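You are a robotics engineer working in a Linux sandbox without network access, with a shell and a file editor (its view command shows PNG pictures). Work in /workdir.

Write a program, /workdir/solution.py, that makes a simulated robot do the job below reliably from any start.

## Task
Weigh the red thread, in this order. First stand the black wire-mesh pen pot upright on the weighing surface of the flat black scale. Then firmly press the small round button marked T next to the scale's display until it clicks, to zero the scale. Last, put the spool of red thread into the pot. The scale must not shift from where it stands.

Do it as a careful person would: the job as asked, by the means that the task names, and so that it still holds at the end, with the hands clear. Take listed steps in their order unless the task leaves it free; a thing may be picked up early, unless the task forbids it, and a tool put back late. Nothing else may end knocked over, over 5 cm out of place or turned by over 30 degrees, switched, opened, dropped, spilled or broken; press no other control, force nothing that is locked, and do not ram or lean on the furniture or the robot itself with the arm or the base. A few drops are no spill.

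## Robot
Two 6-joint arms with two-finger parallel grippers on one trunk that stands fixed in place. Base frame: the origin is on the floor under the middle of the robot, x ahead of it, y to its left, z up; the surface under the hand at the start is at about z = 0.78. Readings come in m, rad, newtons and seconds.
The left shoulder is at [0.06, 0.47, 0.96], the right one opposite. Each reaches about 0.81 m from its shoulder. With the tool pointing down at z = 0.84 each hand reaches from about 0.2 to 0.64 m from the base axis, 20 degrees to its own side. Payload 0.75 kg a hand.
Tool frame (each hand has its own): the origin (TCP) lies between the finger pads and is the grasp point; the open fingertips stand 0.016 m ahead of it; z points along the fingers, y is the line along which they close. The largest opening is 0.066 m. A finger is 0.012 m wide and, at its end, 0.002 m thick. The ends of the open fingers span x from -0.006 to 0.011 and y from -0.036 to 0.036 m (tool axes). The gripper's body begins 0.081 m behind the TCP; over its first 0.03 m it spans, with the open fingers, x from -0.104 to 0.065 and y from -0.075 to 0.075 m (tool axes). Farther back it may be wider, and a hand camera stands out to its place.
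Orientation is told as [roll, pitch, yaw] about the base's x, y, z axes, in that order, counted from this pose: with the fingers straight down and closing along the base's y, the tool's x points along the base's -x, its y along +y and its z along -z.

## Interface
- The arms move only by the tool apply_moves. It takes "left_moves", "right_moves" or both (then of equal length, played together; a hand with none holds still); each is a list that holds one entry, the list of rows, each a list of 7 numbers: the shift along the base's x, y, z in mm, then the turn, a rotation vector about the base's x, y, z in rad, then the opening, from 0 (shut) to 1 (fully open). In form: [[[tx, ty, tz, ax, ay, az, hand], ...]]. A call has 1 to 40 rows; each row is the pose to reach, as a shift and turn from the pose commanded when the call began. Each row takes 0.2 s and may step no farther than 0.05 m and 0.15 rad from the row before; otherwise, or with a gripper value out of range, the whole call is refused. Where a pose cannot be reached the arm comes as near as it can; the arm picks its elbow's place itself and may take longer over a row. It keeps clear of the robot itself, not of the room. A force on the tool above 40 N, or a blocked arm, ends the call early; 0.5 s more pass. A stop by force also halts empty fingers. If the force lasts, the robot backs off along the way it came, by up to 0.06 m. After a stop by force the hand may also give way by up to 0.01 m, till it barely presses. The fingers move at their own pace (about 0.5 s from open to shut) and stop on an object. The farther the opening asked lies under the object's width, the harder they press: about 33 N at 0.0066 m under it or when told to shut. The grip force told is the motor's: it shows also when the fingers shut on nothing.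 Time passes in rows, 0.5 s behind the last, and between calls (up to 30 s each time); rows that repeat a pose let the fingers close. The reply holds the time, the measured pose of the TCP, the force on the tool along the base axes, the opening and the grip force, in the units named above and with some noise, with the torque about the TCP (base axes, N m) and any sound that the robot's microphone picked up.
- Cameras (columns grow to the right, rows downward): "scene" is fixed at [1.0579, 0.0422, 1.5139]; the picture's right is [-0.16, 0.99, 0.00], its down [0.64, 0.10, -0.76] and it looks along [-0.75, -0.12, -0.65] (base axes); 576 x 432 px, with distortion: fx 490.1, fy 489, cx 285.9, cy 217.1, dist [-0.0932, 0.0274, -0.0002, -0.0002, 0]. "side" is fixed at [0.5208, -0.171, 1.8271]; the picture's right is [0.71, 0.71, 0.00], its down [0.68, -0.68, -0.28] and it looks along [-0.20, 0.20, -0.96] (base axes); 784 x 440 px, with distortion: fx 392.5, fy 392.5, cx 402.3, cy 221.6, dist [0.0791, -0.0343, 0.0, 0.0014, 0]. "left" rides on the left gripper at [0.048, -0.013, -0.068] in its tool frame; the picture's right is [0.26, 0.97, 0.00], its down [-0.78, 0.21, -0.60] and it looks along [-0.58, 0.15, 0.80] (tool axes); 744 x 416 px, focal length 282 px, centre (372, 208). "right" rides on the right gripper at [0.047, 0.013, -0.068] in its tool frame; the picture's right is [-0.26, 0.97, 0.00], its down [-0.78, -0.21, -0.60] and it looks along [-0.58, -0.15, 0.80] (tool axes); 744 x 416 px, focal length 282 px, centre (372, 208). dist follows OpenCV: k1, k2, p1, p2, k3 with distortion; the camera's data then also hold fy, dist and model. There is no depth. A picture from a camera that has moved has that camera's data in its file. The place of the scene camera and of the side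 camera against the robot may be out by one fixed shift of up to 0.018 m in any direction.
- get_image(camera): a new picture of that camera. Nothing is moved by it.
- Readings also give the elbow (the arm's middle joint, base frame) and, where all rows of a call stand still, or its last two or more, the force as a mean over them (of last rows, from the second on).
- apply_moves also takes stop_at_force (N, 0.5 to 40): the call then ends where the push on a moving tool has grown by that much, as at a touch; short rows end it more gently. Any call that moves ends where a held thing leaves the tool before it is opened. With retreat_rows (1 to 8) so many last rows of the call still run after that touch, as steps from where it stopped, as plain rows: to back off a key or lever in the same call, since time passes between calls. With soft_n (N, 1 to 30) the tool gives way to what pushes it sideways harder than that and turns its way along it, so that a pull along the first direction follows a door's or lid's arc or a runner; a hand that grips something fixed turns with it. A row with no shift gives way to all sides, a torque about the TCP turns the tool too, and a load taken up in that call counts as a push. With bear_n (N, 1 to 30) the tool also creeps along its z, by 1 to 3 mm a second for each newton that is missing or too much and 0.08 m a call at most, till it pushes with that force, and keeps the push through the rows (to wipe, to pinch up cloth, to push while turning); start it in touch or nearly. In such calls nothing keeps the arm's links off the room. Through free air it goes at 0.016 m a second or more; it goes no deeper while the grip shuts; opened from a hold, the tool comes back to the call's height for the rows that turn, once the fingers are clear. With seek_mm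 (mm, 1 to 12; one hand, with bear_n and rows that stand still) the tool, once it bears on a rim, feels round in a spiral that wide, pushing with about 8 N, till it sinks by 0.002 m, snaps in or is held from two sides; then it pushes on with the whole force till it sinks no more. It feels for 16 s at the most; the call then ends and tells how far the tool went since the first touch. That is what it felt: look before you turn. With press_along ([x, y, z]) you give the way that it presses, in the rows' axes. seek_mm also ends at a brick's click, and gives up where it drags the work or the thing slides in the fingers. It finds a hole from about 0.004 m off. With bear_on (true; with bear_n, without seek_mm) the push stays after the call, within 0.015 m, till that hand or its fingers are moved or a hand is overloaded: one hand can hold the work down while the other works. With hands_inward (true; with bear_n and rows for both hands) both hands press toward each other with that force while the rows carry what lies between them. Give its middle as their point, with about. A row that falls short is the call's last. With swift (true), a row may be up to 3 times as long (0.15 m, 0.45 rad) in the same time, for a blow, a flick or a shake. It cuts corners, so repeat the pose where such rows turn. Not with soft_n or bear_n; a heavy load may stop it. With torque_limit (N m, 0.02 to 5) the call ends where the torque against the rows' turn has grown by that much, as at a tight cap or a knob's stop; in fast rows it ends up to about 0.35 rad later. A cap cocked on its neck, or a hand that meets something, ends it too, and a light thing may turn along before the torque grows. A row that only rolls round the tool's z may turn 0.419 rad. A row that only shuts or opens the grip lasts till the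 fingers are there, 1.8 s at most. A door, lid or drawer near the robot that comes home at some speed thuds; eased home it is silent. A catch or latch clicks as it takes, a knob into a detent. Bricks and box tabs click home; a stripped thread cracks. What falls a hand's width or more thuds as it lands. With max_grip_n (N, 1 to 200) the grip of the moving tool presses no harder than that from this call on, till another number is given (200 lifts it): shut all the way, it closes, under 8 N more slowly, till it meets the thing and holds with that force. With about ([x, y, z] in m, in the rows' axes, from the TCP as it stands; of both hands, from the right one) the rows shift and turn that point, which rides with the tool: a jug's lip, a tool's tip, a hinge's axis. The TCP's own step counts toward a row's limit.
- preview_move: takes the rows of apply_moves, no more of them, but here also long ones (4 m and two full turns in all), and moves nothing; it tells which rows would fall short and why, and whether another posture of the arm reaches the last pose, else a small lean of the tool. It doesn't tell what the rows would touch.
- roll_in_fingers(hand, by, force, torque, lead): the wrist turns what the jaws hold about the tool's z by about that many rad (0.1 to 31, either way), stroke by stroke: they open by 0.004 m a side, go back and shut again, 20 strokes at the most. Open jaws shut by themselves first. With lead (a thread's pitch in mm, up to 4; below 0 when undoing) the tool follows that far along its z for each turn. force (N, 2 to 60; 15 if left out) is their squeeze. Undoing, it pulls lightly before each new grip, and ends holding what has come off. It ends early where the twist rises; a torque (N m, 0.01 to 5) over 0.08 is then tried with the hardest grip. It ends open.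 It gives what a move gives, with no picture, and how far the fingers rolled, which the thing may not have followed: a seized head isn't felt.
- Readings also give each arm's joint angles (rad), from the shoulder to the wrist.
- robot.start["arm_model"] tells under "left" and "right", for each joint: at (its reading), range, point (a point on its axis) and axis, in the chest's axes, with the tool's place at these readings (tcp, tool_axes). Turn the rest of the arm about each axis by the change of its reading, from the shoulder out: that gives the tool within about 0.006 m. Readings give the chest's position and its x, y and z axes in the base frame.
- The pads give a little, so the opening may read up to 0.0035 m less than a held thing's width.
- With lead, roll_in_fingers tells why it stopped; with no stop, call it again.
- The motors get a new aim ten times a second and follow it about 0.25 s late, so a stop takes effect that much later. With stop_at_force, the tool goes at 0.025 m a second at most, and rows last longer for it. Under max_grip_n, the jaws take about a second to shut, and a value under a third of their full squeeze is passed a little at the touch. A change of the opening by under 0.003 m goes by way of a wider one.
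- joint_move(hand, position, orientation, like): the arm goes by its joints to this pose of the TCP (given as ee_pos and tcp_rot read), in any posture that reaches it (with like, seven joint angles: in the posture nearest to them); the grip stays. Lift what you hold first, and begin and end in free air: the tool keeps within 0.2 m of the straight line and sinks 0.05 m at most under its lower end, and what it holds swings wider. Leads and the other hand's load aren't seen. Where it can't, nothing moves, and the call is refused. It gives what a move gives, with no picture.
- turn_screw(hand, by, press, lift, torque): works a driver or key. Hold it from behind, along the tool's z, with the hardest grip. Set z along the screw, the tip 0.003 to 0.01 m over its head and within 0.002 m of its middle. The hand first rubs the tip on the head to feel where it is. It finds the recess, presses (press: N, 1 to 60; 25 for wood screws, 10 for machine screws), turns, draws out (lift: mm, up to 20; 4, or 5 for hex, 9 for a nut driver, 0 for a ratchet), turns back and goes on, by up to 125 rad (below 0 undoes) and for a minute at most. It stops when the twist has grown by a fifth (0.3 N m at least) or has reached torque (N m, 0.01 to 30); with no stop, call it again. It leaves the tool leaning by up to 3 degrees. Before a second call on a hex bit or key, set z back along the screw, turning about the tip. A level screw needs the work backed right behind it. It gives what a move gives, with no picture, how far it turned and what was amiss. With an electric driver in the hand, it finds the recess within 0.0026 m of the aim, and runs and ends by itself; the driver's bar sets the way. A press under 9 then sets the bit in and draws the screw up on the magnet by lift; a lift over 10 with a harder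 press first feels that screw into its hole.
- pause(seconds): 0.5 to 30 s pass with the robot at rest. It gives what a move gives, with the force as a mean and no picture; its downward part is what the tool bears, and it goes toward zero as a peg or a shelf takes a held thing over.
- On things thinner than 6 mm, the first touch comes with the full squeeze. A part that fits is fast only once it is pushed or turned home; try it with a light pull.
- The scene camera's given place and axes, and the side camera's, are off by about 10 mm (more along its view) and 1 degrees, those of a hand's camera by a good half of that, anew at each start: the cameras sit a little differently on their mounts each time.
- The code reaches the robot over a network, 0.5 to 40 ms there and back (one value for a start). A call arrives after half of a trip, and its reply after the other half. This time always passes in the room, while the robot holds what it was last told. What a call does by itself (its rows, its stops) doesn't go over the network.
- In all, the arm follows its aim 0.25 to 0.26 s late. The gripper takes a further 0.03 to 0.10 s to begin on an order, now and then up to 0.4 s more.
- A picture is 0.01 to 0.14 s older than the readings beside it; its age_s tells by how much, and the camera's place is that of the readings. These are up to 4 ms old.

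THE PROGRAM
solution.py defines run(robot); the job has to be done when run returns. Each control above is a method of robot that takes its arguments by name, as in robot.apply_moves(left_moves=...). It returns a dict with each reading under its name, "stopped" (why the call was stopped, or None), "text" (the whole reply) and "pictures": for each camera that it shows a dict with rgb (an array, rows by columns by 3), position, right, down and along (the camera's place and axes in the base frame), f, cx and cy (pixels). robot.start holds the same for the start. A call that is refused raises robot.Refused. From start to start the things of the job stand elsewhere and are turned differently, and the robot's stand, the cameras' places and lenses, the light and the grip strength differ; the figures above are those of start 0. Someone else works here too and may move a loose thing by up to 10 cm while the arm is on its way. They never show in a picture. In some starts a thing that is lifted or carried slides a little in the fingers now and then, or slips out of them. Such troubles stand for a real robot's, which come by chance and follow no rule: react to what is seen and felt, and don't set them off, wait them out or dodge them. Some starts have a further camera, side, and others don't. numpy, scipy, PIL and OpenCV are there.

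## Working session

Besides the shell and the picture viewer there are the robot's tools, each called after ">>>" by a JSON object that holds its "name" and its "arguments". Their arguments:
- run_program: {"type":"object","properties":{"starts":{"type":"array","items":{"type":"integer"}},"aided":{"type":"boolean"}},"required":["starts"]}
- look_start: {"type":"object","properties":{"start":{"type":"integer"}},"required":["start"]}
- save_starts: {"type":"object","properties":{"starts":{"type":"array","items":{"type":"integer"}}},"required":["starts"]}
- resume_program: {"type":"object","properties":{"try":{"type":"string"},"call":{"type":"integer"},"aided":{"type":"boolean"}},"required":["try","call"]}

Start 0 reads:
clock: 0.0
left_ee_pos: [0.2777, 0.0843, 1.104]
left_tcp_rot: [0.01, 0.007, -0.002]
left_ft_force: [0.4, -0.3, 0.2]
left_ft_torque: [-0.02, -0.03, 0.0]
left_finger_gap: 0.066
left_grip_force: 0.1
left_joint angles: [1.056, 0.342, 0.0, 0.955, 0.002, 1.859, 1.054]
left_elbow: [0.1384, 0.3343, 1.2232]
right_ee_pos: [0.3571, -0.2182, 1.0643]
right_tcp_rot: [-0.007, 0.009, 0.0]
right_ft_force: [-0.9, 0.2, -0.2]
right_ft_torque: [-0.03, -0.02, -0.01]
right_finger_gap: 0.0659
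right_grip_force: 0.0
right_joint angles: [0.703, 0.11, 0.0, 1.419, 0.002, 1.623, 0.702]
right_elbow: [0.1297, -0.4113, 1.2511]
chest position: [-0.0001, 0.0, 0.96]
chest axes: [[1.0, -0.0002, 0.0], [0.0002, 1.0, 0.0], [0.0, 0.0, 1.0]]
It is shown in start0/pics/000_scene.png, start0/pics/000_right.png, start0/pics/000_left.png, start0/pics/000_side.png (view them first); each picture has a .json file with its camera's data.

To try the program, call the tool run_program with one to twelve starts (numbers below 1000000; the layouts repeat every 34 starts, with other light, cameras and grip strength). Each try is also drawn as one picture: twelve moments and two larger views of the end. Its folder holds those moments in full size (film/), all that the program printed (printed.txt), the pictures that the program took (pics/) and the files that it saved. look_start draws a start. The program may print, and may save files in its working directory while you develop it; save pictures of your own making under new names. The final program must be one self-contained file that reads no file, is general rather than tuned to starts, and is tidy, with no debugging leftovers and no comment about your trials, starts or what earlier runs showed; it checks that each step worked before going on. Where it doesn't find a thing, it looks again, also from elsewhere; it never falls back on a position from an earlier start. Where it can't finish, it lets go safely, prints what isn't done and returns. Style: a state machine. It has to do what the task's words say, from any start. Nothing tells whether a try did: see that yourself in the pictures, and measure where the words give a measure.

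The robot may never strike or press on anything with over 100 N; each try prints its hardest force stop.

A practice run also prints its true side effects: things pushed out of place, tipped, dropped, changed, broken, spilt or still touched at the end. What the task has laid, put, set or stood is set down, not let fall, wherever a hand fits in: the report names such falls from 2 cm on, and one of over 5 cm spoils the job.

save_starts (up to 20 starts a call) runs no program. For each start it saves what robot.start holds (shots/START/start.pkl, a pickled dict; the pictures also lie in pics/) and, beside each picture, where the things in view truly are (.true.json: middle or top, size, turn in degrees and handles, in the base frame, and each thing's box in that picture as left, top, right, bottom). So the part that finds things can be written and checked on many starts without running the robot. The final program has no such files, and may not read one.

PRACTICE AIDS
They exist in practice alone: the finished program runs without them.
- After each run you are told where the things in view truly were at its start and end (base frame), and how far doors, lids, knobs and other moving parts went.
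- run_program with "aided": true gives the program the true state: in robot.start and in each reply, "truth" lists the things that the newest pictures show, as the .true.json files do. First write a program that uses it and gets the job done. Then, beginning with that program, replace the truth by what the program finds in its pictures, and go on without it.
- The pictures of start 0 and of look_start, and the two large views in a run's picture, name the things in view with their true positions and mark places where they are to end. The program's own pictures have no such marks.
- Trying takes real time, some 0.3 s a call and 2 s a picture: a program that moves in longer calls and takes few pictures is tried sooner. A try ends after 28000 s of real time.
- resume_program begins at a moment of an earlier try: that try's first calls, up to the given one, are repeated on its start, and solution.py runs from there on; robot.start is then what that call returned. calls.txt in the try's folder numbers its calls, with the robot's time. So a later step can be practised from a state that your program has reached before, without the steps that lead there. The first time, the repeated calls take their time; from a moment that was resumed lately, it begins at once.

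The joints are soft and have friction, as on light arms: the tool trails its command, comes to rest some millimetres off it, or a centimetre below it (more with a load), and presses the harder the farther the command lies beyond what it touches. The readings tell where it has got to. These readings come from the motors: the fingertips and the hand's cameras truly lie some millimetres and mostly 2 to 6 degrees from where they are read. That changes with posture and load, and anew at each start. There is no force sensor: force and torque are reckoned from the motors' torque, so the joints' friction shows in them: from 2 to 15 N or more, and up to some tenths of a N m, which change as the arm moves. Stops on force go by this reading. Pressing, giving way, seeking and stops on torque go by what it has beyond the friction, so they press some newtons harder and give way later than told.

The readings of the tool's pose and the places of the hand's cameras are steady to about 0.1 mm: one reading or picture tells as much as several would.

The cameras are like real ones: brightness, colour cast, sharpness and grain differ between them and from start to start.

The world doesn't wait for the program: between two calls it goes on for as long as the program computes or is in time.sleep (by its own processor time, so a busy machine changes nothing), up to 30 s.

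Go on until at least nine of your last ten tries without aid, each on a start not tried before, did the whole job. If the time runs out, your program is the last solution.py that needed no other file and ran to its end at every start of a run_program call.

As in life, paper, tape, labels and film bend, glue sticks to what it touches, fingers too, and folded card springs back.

```bash
cd /workdir; ls -laR . | head -60; cat start0/pics/*.json; nproc; free -g; python3 -V; pip list 2>/dev/null
```

```text
.:
total 16
drwxr-xr-x  4 agent agent 4096 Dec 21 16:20 .
drwxr-xr-x 22 root  root  4096 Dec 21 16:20 ..
drwxr-xr-x  2 agent agent 4096 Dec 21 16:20 pics
drwxr-xr-x  3 agent agent 4096 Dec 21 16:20 start0

./pics:
total 8
drwxr-xr-x 2 agent agent 4096 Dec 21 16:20 .
drwxr-xr-x 4 agent agent 4096 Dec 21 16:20 ..

./start0:
total 12
drwxr-xr-x 3 agent agent 4096 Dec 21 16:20 .
drwxr-xr-x 4 agent agent 4096 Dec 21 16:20 ..
drwxr-xr-x 2 agent agent 4096 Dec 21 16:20 pics

./start0/pics:
total 1572
drwxr-xr-x 2 agent agent   4096 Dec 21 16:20 .
drwxr-xr-x 3 agent agent   4096 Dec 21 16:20 ..
-rw-r--r-- 1 agent agent    195 Jan  1  1970 000_left.json
-rw-r--r-- 1 agent agent 410686 Jan  1  1970 000_left.png
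-rw-r--r-- 1 agent agent    200 Jan  1  1970 000_right.json
-rw-r--r-- 1 agent agent 374924 Jan  1  1970 000_right.png
-rw-r--r-- 1 agent agent    276 Jan  1  1970 000_scene.json
-rw-r--r-- 1 agent agent 324038 Jan  1  1970 000_scene.png
-rw-r--r-- 1 agent agent    272 Jan  1  1970 000_side.json
-rw-r--r-- 1 agent agent 464668 Jan  1  1970 000_side.png
{"position": [0.2314, 0.0703, 1.1723], "right": [-0.2541, 0.9671, 0.0122], "down": [0.7813, 0.1978, 0.592], "along": [0.5702, 0.16, -0.8059], "f": 281.6, "cx": 372.0, "cy": 208.0, "age_s": 0.052}{"position": [0.3102, -0.204, 1.1329], "right": [0.2559, 0.9666, -0.0086], "down": [0.7816, -0.2016, 0.5903], "along": [0.5688, -0.1578, -0.8071], "f": 281.6, "cx": 372.0, "cy": 208.0, "age_s": 0.031}{"position": [1.0579, 0.0422, 1.5139], "right": [-0.1605, 0.987, 0.0], "down": [0.6379, 0.1037, -0.7631], "along": [-0.7532, -0.1224, -0.6463], "f": 490.1, "cx": 285.9, "cy": 217.1, "fy": 489.0, "dist": [-0.0932, 0.0274, -0.0002, -0.0002, 0], "model": "radial", "age_s": 0.05}{"position": [0.5208, -0.171, 1.8271], "right": [0.7084, 0.7058, 0.0], "down": [0.6774, -0.6799, -0.2808], "along": [-0.1982, 0.1989, -0.9598], "f": 392.5, "cx": 402.3, "cy": 221.6, "fy": 392.5, "dist": [0.0791, -0.0343, 0.0, 0.0014, 0], "model": "radial", "age_s": 0.086}2
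               total        used        free      shared  buff/cache   available
Mem:               3           0           3           0           0           3
Swap:              0           0           0
Python 3.13.15
```

View /workdir/start0/pics/000_scene.png

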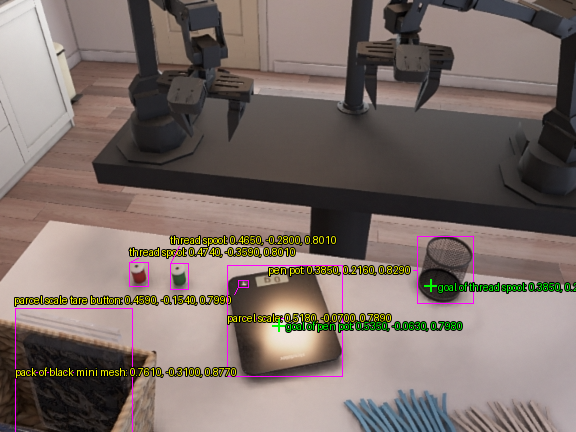

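View /workdir/start0/pics/000_right.png

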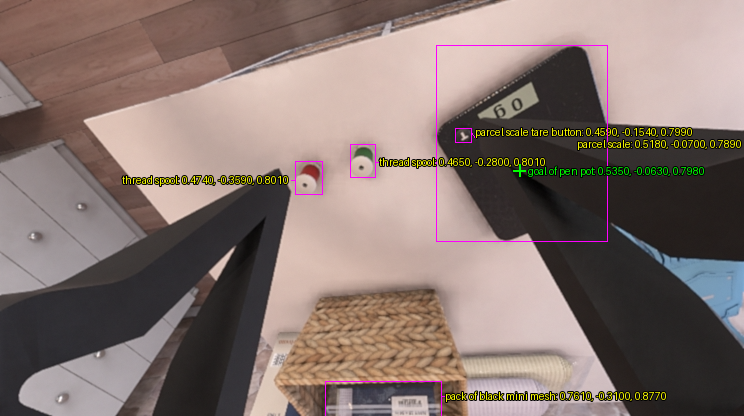

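View /workdir/start0/pics/000_left.png

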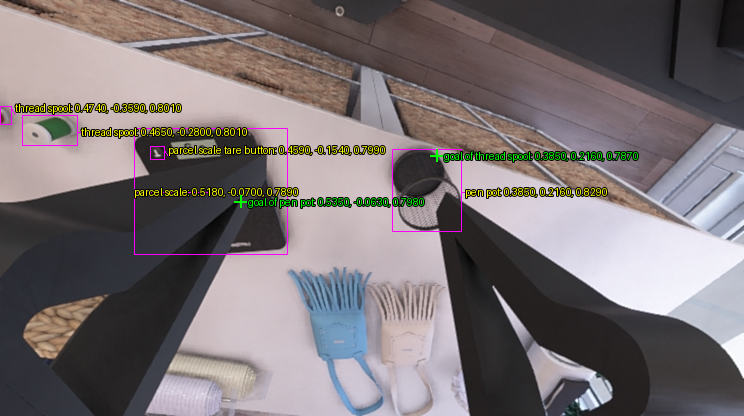

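View /workdir/start0/pics/000_side.png

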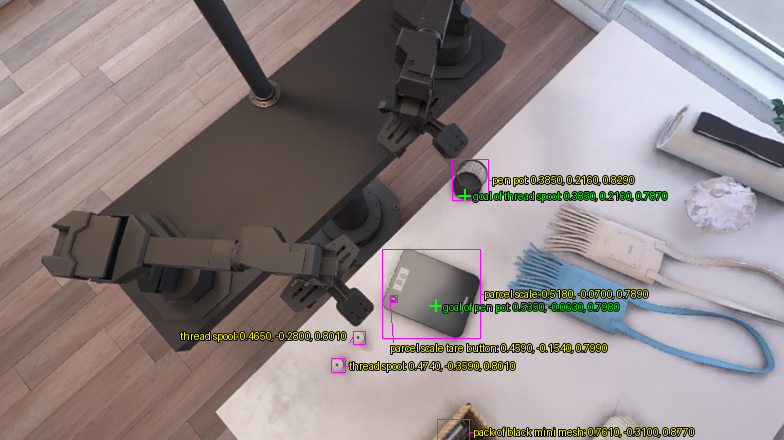

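>>> {"name": "save_starts", "arguments": {"starts": [0,1,2,3,4,5,6,7,8,9,10,11,12,13,14,15,16,17,18,19]}}

```text
shots/0: start.pkl, pics/000_scene.true.json, pics/000_right.true.json, pics/000_left.true.json, pics/000_side.true.json
shots/1: start.pkl, pics/000_scene.true.json, pics/000_right.true.json, pics/000_left.true.json, pics/000_side.true.json
shots/2: start.pkl, pics/000_scene.true.json, pics/000_right.true.json, pics/000_left.true.json, pics/000_side.true.json
shots/3: start.pkl, pics/000_scene.true.json, pics/000_right.true.json, pics/000_left.true.json, pics/000_side.true.json
shots/4: start.pkl, pics/000_scene.true.json, pics/000_right.true.json, pics/000_left.true.json, pics/000_side.true.json
shots/5: start.pkl, pics/000_scene.true.json, pics/000_right.true.json, pics/000_left.true.json, pics/000_side.true.json
shots/6: start.pkl, pics/000_scene.true.json, pics/000_right.true.json, pics/000_left.true.json, pics/000_side.true.json
shots/7: start.pkl, pics/000_scene.true.json, pics/000_right.true.json, pics/000_left.true.json, pics/000_side.true.json
shots/8: start.pkl, pics/000_scene.true.json, pics/000_right.true.json, pics/000_left.true.json, pics/000_side.true.json
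shots/9: start.pkl, pics/000_scene.true.json, pics/000_right.true.json, pics/000_left.true.json, pics/000_side.true.json
shots/10: start.pkl, pics/000_scene.true.json, pics/000_right.true.json, pics/000_left.true.json, pics/000_side.true.json
shots/11: start.pkl, pics/000_scene.true.json, pics/000_right.true.json, pics/000_left.true.json, pics/000_side.true.json
shots/12: start.pkl, pics/000_scene.true.json, pics/000_right.true.json, pics/000_left.true.json, pics/000_side.true.json
shots/13: start.pkl, pics/000_scene.true.json, pics/000_right.true.json, pics/000_left.true.json, pics/000_side.true.json
shots/14: start.pkl, pics/000_scene.true.json, pics/000_right.true.json, pics/000_left.true.json, pics/000_side.true.json
shots/15: start.pkl, pics/000_scene.true.json, pics/000_right.true.json, pics/000_left.true.json, pics/000_side.true.json
shots/16: start.pkl, pics/000_scene.true.json, pics/000_right.true.json, pics/000_left.true.json, pics/000_side.true.json
shots/17: start.pkl, pics/000_scene.true.json, pics/000_right.true.json, pics/000_left.true.json, pics/000_side.true.json
shots/18: start.pkl, pics/000_scene.true.json, pics/000_right.true.json, pics/000_left.true.json, pics/000_side.true.json
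shots/19: start.pkl, pics/000_scene.true.json, pics/000_right.true.json, pics/000_left.true.json, pics/000_side.true.json
```

```bash
cd /workdir; ls -R shots/0; cat shots/0/pics/000_scene.true.json; echo; python3 -c "
import pickle
s=pickle.load(open('shots/0/start.pkl','rb'))
for k,v in s.items():
    if k!='pictures': print(k,':',v)
for k,v in s['pictures'].items():
    print(k,{a:(b if a!='rgb' else b.shape) for a,b in v.items()})
"; python3 -c "import cv2,scipy,numpy,PIL;print(cv2.__version__,scipy.__version__,numpy.__version__,PIL.__version__)"; python3 -c "import matplotlib"; python3 -c "import torch"; python3 -c "import sklearn"; which gcc
```

```text
shots/0:
pics
start.pkl

shots/0/pics:
000_left.json
000_left.png
000_left.true.json
000_right.json
000_right.png
000_right.true.json
000_scene.json
000_scene.png
000_scene.true.json
000_side.json
000_side.png
000_side.true.json
{"time_s": 0.0, "things": [{"name": "pen pot", "centre": [0.385, 0.216, 0.829], "size": [0.08, 0.08, 0.098], "yaw": -165.0, "tilt": 0, "foot_top_z": [0.78, 0.878], "box": [417, 236, 473, 303]}, {"name": "parcel scale pan", "top": [0.535, -0.063, 0.798], "size": [0.146, 0.14], "yaw": -68.0}, {"name": "parcel scale tare button", "centre": [0.459, -0.154, 0.799], "handles": [[0.459, -0.154, 0.801]], "moves": "slides", "axis": [0.0, 0.0, -1.0], "now": -0.0, "shut_open": [0.0, 0.002], "box": [238, 280, 248, 287]}, {"name": "thread spool", "centre": [0.474, -0.359, 0.801], "size": [0.028, 0.028, 0.043], "yaw": 111.0, "tilt": 0, "foot_top_z": [0.78, 0.823], "box": [129, 262, 148, 286]}, {"name": "parcel scale", "centre": [0.518, -0.07, 0.789], "size": [0.17, 0.22, 0.018], "yaw": -68.0, "tilt": 0, "foot_top_z": [0.78, 0.798], "box": [227, 265, 342, 376]}, {"name": "thread spool", "centre": [0.465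, -0.28, 0.801], "size": [0.028, 0.028, 0.043], "yaw": -90.0, "tilt": 0, "foot_top_z": [0.78, 0.823], "box": [170, 263, 188, 289]}, {"name": "pack of black mini mesh", "centre": [0.761, -0.31, 0.877], "corners": [[0.793, -0.243, 0.797], [0.733, -0.235, 0.997], [0.728, -0.384, 0.997], [0.788, -0.38, 0.797]], "top_z": 0.997, "box": [15, 308, 132, 442]}]}
stopped : None
text : clock: 0.0
left_ee_pos: [0.2777, 0.0843, 1.104]
left_tcp_rot: [0.01, 0.007, -0.002]
left_ft_force: [0.4, -0.3, 0.2]
left_ft_torque: [-0.02, -0.03, 0.0]
left_finger_gap: 0.066
left_grip_force: 0.1
left_joint angles: [1.056, 0.342, 0.0, 0.955, 0.002, 1.859, 1.054]
left_elbow: [0.1384, 0.3343, 1.2232]
right_ee_pos: [0.3571, -0.2182, 1.0643]
right_tcp_rot: [-0.007, 0.009, 0.0]
right_ft_force: [-0.9, 0.2, -0.2]
right_ft_torque: [-0.03, -0.02, -0.01]
right_finger_gap: 0.0659
right_grip_force: 0.0
right_joint angles: [0.703, 0.11, 0.0, 1.419, 0.002, 1.623, 0.702]
right_elbow: [0.1297, -0.4113, 1.2511]
chest position: [-0.0001, 0.0, 0.96]
chest axes: [[1.0, -0.0002, 0.0], [0.0002, 1.0, 0.0], [0.0, 0.0, 1.0]]
clock : 0.0
left_ee_pos : [0.2777, 0.0843, 1.104]
left_tcp_rot : [0.01, 0.007, -0.002]
left_ft_force : [0.4, -0.3, 0.2]
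left_ft_torque : [-0.02, -0.03, 0.0]
left_finger_gap : 0.066
left_grip_force : 0.1
left_joint angles : [1.056, 0.342, 0.0, 0.955, 0.002, 1.859, 1.054]
left_elbow : [0.1384, 0.3343, 1.2232]
right_ee_pos : [0.3571, -0.2182, 1.0643]
right_tcp_rot : [-0.007, 0.009, 0.0]
right_ft_force : [-0.9, 0.2, -0.2]
right_ft_torque : [-0.03, -0.02, -0.01]
right_finger_gap : 0.0659
right_grip_force : 0.0
right_joint angles : [0.703, 0.11, 0.0, 1.419, 0.002, 1.623, 0.702]
right_elbow : [0.1297, -0.4113, 1.2511]
chest position : [-0.0001, 0.0, 0.96]
chest axes : [[1.0, -0.0002, 0.0], [0.0002, 1.0, 0.0], [0.0, 0.0, 1.0]]
arm_model : {'left': {'at': [1.05592, 0.34191, 0.0, 0.95522, 0.00209, 1.85808, 1.0547], 'range': [[-3.05433, 3.05433], [-1.81514, 1.22173], [0.0, 0.0], [0.03491, 3.10669], [-3.05433, 3.05433], [-1.8326, 2.19911], [-3.05433, 3.05433]], 'point': [[0.06, 0.47, -0.048], [0.06, 0.47, 0.0], [0.06, 0.47, 0.0], [0.1372, 0.3336, 0.2627], [0.232, 0.166, 0.3167], [0.2794, 0.0822, 0.3437], [0.2785, 0.0833, 0.239]], 'axis': [[0.0, 0.0, -1.0], [0.8704, 0.4924, 0.0], [0.0, 0.0, 0.0], [0.8704, 0.4924, 0.0], [-0.4741, 0.838, -0.2702], [0.8707, 0.4919, -0.002], [0.0085, -0.0109, 0.9999]], 'slides': [False, False, False, False, False, False, False], 'tcp': [0.2778, 0.0844, 0.144], 'tool_axes': [[-1.0, 0.0011, 0.0077], [0.0012, 0.9999, 0.0109], [-0.0077, 0.0109, -0.9999]]}, 'right': {'at': [0.70319, 0.10961, 0.0, 1.41965, 0.00157, 1.62368, 0.70162], 'range': [[-3.05433, 3.05433], [-1.81514, 1.22173], [0.0, 0.0], [0.03491, 3.10669], [-3.05433, 3.05433], [-1.8326, 2.19911], [-3.05433, 3.05433]], 'point': [[0.06, -0.47, -0.0481], [0.06, -0.47, 0.0], [0.06, -0.47, 0.0], [0.1302, -0.4105, 0.2917], [0.2826, -0.2813, 0.3], [0.3588, -0.2167, 0.3041], [0.3578, -0.2173, 0.1994]], 'axis': [[0.0, 0.0, 1.0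], [-0.6467, 0.7628, 0.0], [0.0, 0.0, 0.0], [-0.6467, 0.7628, 0.0], [0.7621, 0.6461, 0.0415], [-0.6467, 0.7627, 0.0016], [-0.0098, -0.0062, -0.9999]], 'slides': [False, False, False, False, False, False, False], 'tcp': [0.357, -0.2179, 0.1044], 'tool_axes': [[-1.0, -0.0009, 0.009], [-0.001, 1.0, -0.0061], [-0.009, -0.0061, -0.9999]]}}
scene {'position': array([1.0579, 0.0422, 1.5139]), 'right': array([-0.1605,  0.987 ,  0.    ]), 'down': array([ 0.6379,  0.1037, -0.7631]), 'along': array([-0.7532, -0.1224, -0.6463]), 'f': 490.1, 'cx': 285.9, 'cy': 217.1, 'fy': 489.0, 'dist': array([-0.0932,  0.0274, -0.0002, -0.0002,  0.    ]), 'model': 'radial', 'age_s': 0.05, 'rgb': (432, 576, 3)}
right {'position': array([ 0.3102, -0.204 ,  1.1329]), 'right': array([ 0.2559,  0.9666, -0.0086]), 'down': array([ 0.7816, -0.2016,  0.5903]), 'along': array([ 0.5688, -0.1578, -0.8071]), 'f': 281.6, 'cx': 372.0, 'cy': 208.0, 'age_s': 0.031, 'rgb': (416, 744, 3)}
left {'position': array([0.2314, 0.0703, 1.1723]), 'right': array([-0.2541,  0.9671,  0.0122]), 'down': array([0.7813, 0.1978, 0.592 ]), 'along': array([ 0.5702,  0.16  , -0.8059]), 'f': 281.6, 'cx': 372.0, 'cy': 208.0, 'age_s': 0.052, 'rgb': (416, 744, 3)}
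side {'position': array([ 0.5208, -0.171 ,  1.8271]), 'right': array([0.7084, 0.7058, 0.    ]), 'down': array([ 0.6774, -0.6799, -0.2808]), 'along': array([-0.1982,  0.1989, -0.9598]), 'f': 392.5, 'cx': 402.3, 'cy': 221.6, 'fy': 392.5, 'dist': array([ 0.0791, -0.0343,  0.    ,  0.0014,  0.    ]), 'model': 'radial', 'age_s': 0.086, 'rgb': (440, 784, 3)}
4.12.0 1.16.1 2.3.5 12.3.0Traceback (most recent call last):
  File "<string>", line 1, in <module>
    import matplotlib
ModuleNotFoundError: No module named 'matplotlib'
Traceback (most recent call last):
  File "<string>", line 1, in <module>
    import torch
ModuleNotFoundError: No module named 'torch'
Traceback (most recent call last):
  File "<string>", line 1, in <module>
    import sklearn
ModuleNotFoundError: No module named 'sklearn'
which: no gcc in (/usr/local/sbin:/usr/local/bin:/usr/sbin:/usr/bin:/sbin:/bin)
```

>>> {"name": "save_starts", "arguments": {"starts": [20,21,22,23,24,25,26,27,28,29,30,31,32,33,34,35,36,37,38,39]}}

```text
shots/20: start.pkl, pics/000_scene.true.json, pics/000_right.true.json, pics/000_left.true.json, pics/000_side.true.json
shots/21: start.pkl, pics/000_scene.true.json, pics/000_right.true.json, pics/000_left.true.json, pics/000_side.true.json
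shots/22: start.pkl, pics/000_scene.true.json, pics/000_right.true.json, pics/000_left.true.json, pics/000_side.true.json
shots/23: start.pkl, pics/000_scene.true.json, pics/000_right.true.json, pics/000_left.true.json, pics/000_side.true.json
shots/24: start.pkl, pics/000_scene.true.json, pics/000_right.true.json, pics/000_left.true.json, pics/000_side.true.json
shots/25: start.pkl, pics/000_scene.true.json, pics/000_right.true.json, pics/000_left.true.json, pics/000_side.true.json
shots/26: start.pkl, pics/000_scene.true.json, pics/000_right.true.json, pics/000_left.true.json, pics/000_side.true.json
shots/27: start.pkl, pics/000_scene.true.json, pics/000_right.true.json, pics/000_left.true.json, pics/000_side.true.json
shots/28: start.pkl, pics/000_scene.true.json, pics/000_right.true.json, pics/000_left.true.json, pics/000_side.true.json
shots/29: start.pkl, pics/000_scene.true.json, pics/000_right.true.json, pics/000_left.true.json, pics/000_side.true.json
shots/30: start.pkl, pics/000_scene.true.json, pics/000_right.true.json, pics/000_left.true.json, pics/000_side.true.json
shots/31: start.pkl, pics/000_scene.true.json, pics/000_right.true.json, pics/000_left.true.json, pics/000_side.true.json
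shots/32: start.pkl, pics/000_scene.true.json, pics/000_right.true.json, pics/000_left.true.json, pics/000_side.true.json
shots/33: start.pkl, pics/000_scene.true.json, pics/000_right.true.json, pics/000_left.true.json, pics/000_side.true.json
shots/34: start.pkl, pics/000_scene.true.json, pics/000_right.true.json, pics/000_left.true.json, pics/000_side.true.json
shots/35: start.pkl, pics/000_scene.true.json, pics/000_right.true.json, pics/000_left.true.json, pics/000_side.true.json
shots/36: start.pkl, pics/000_scene.true.json, pics/000_right.true.json, pics/000_left.true.json, pics/000_side.true.json
shots/37: start.pkl, pics/000_scene.true.json, pics/000_right.true.json, pics/000_left.true.json, pics/000_side.true.json
shots/38: start.pkl, pics/000_scene.true.json, pics/000_right.true.json, pics/000_left.true.json, pics/000_side.true.json
shots/39: start.pkl, pics/000_scene.true.json, pics/000_right.true.json, pics/000_left.true.json, pics/000_side.true.json
```

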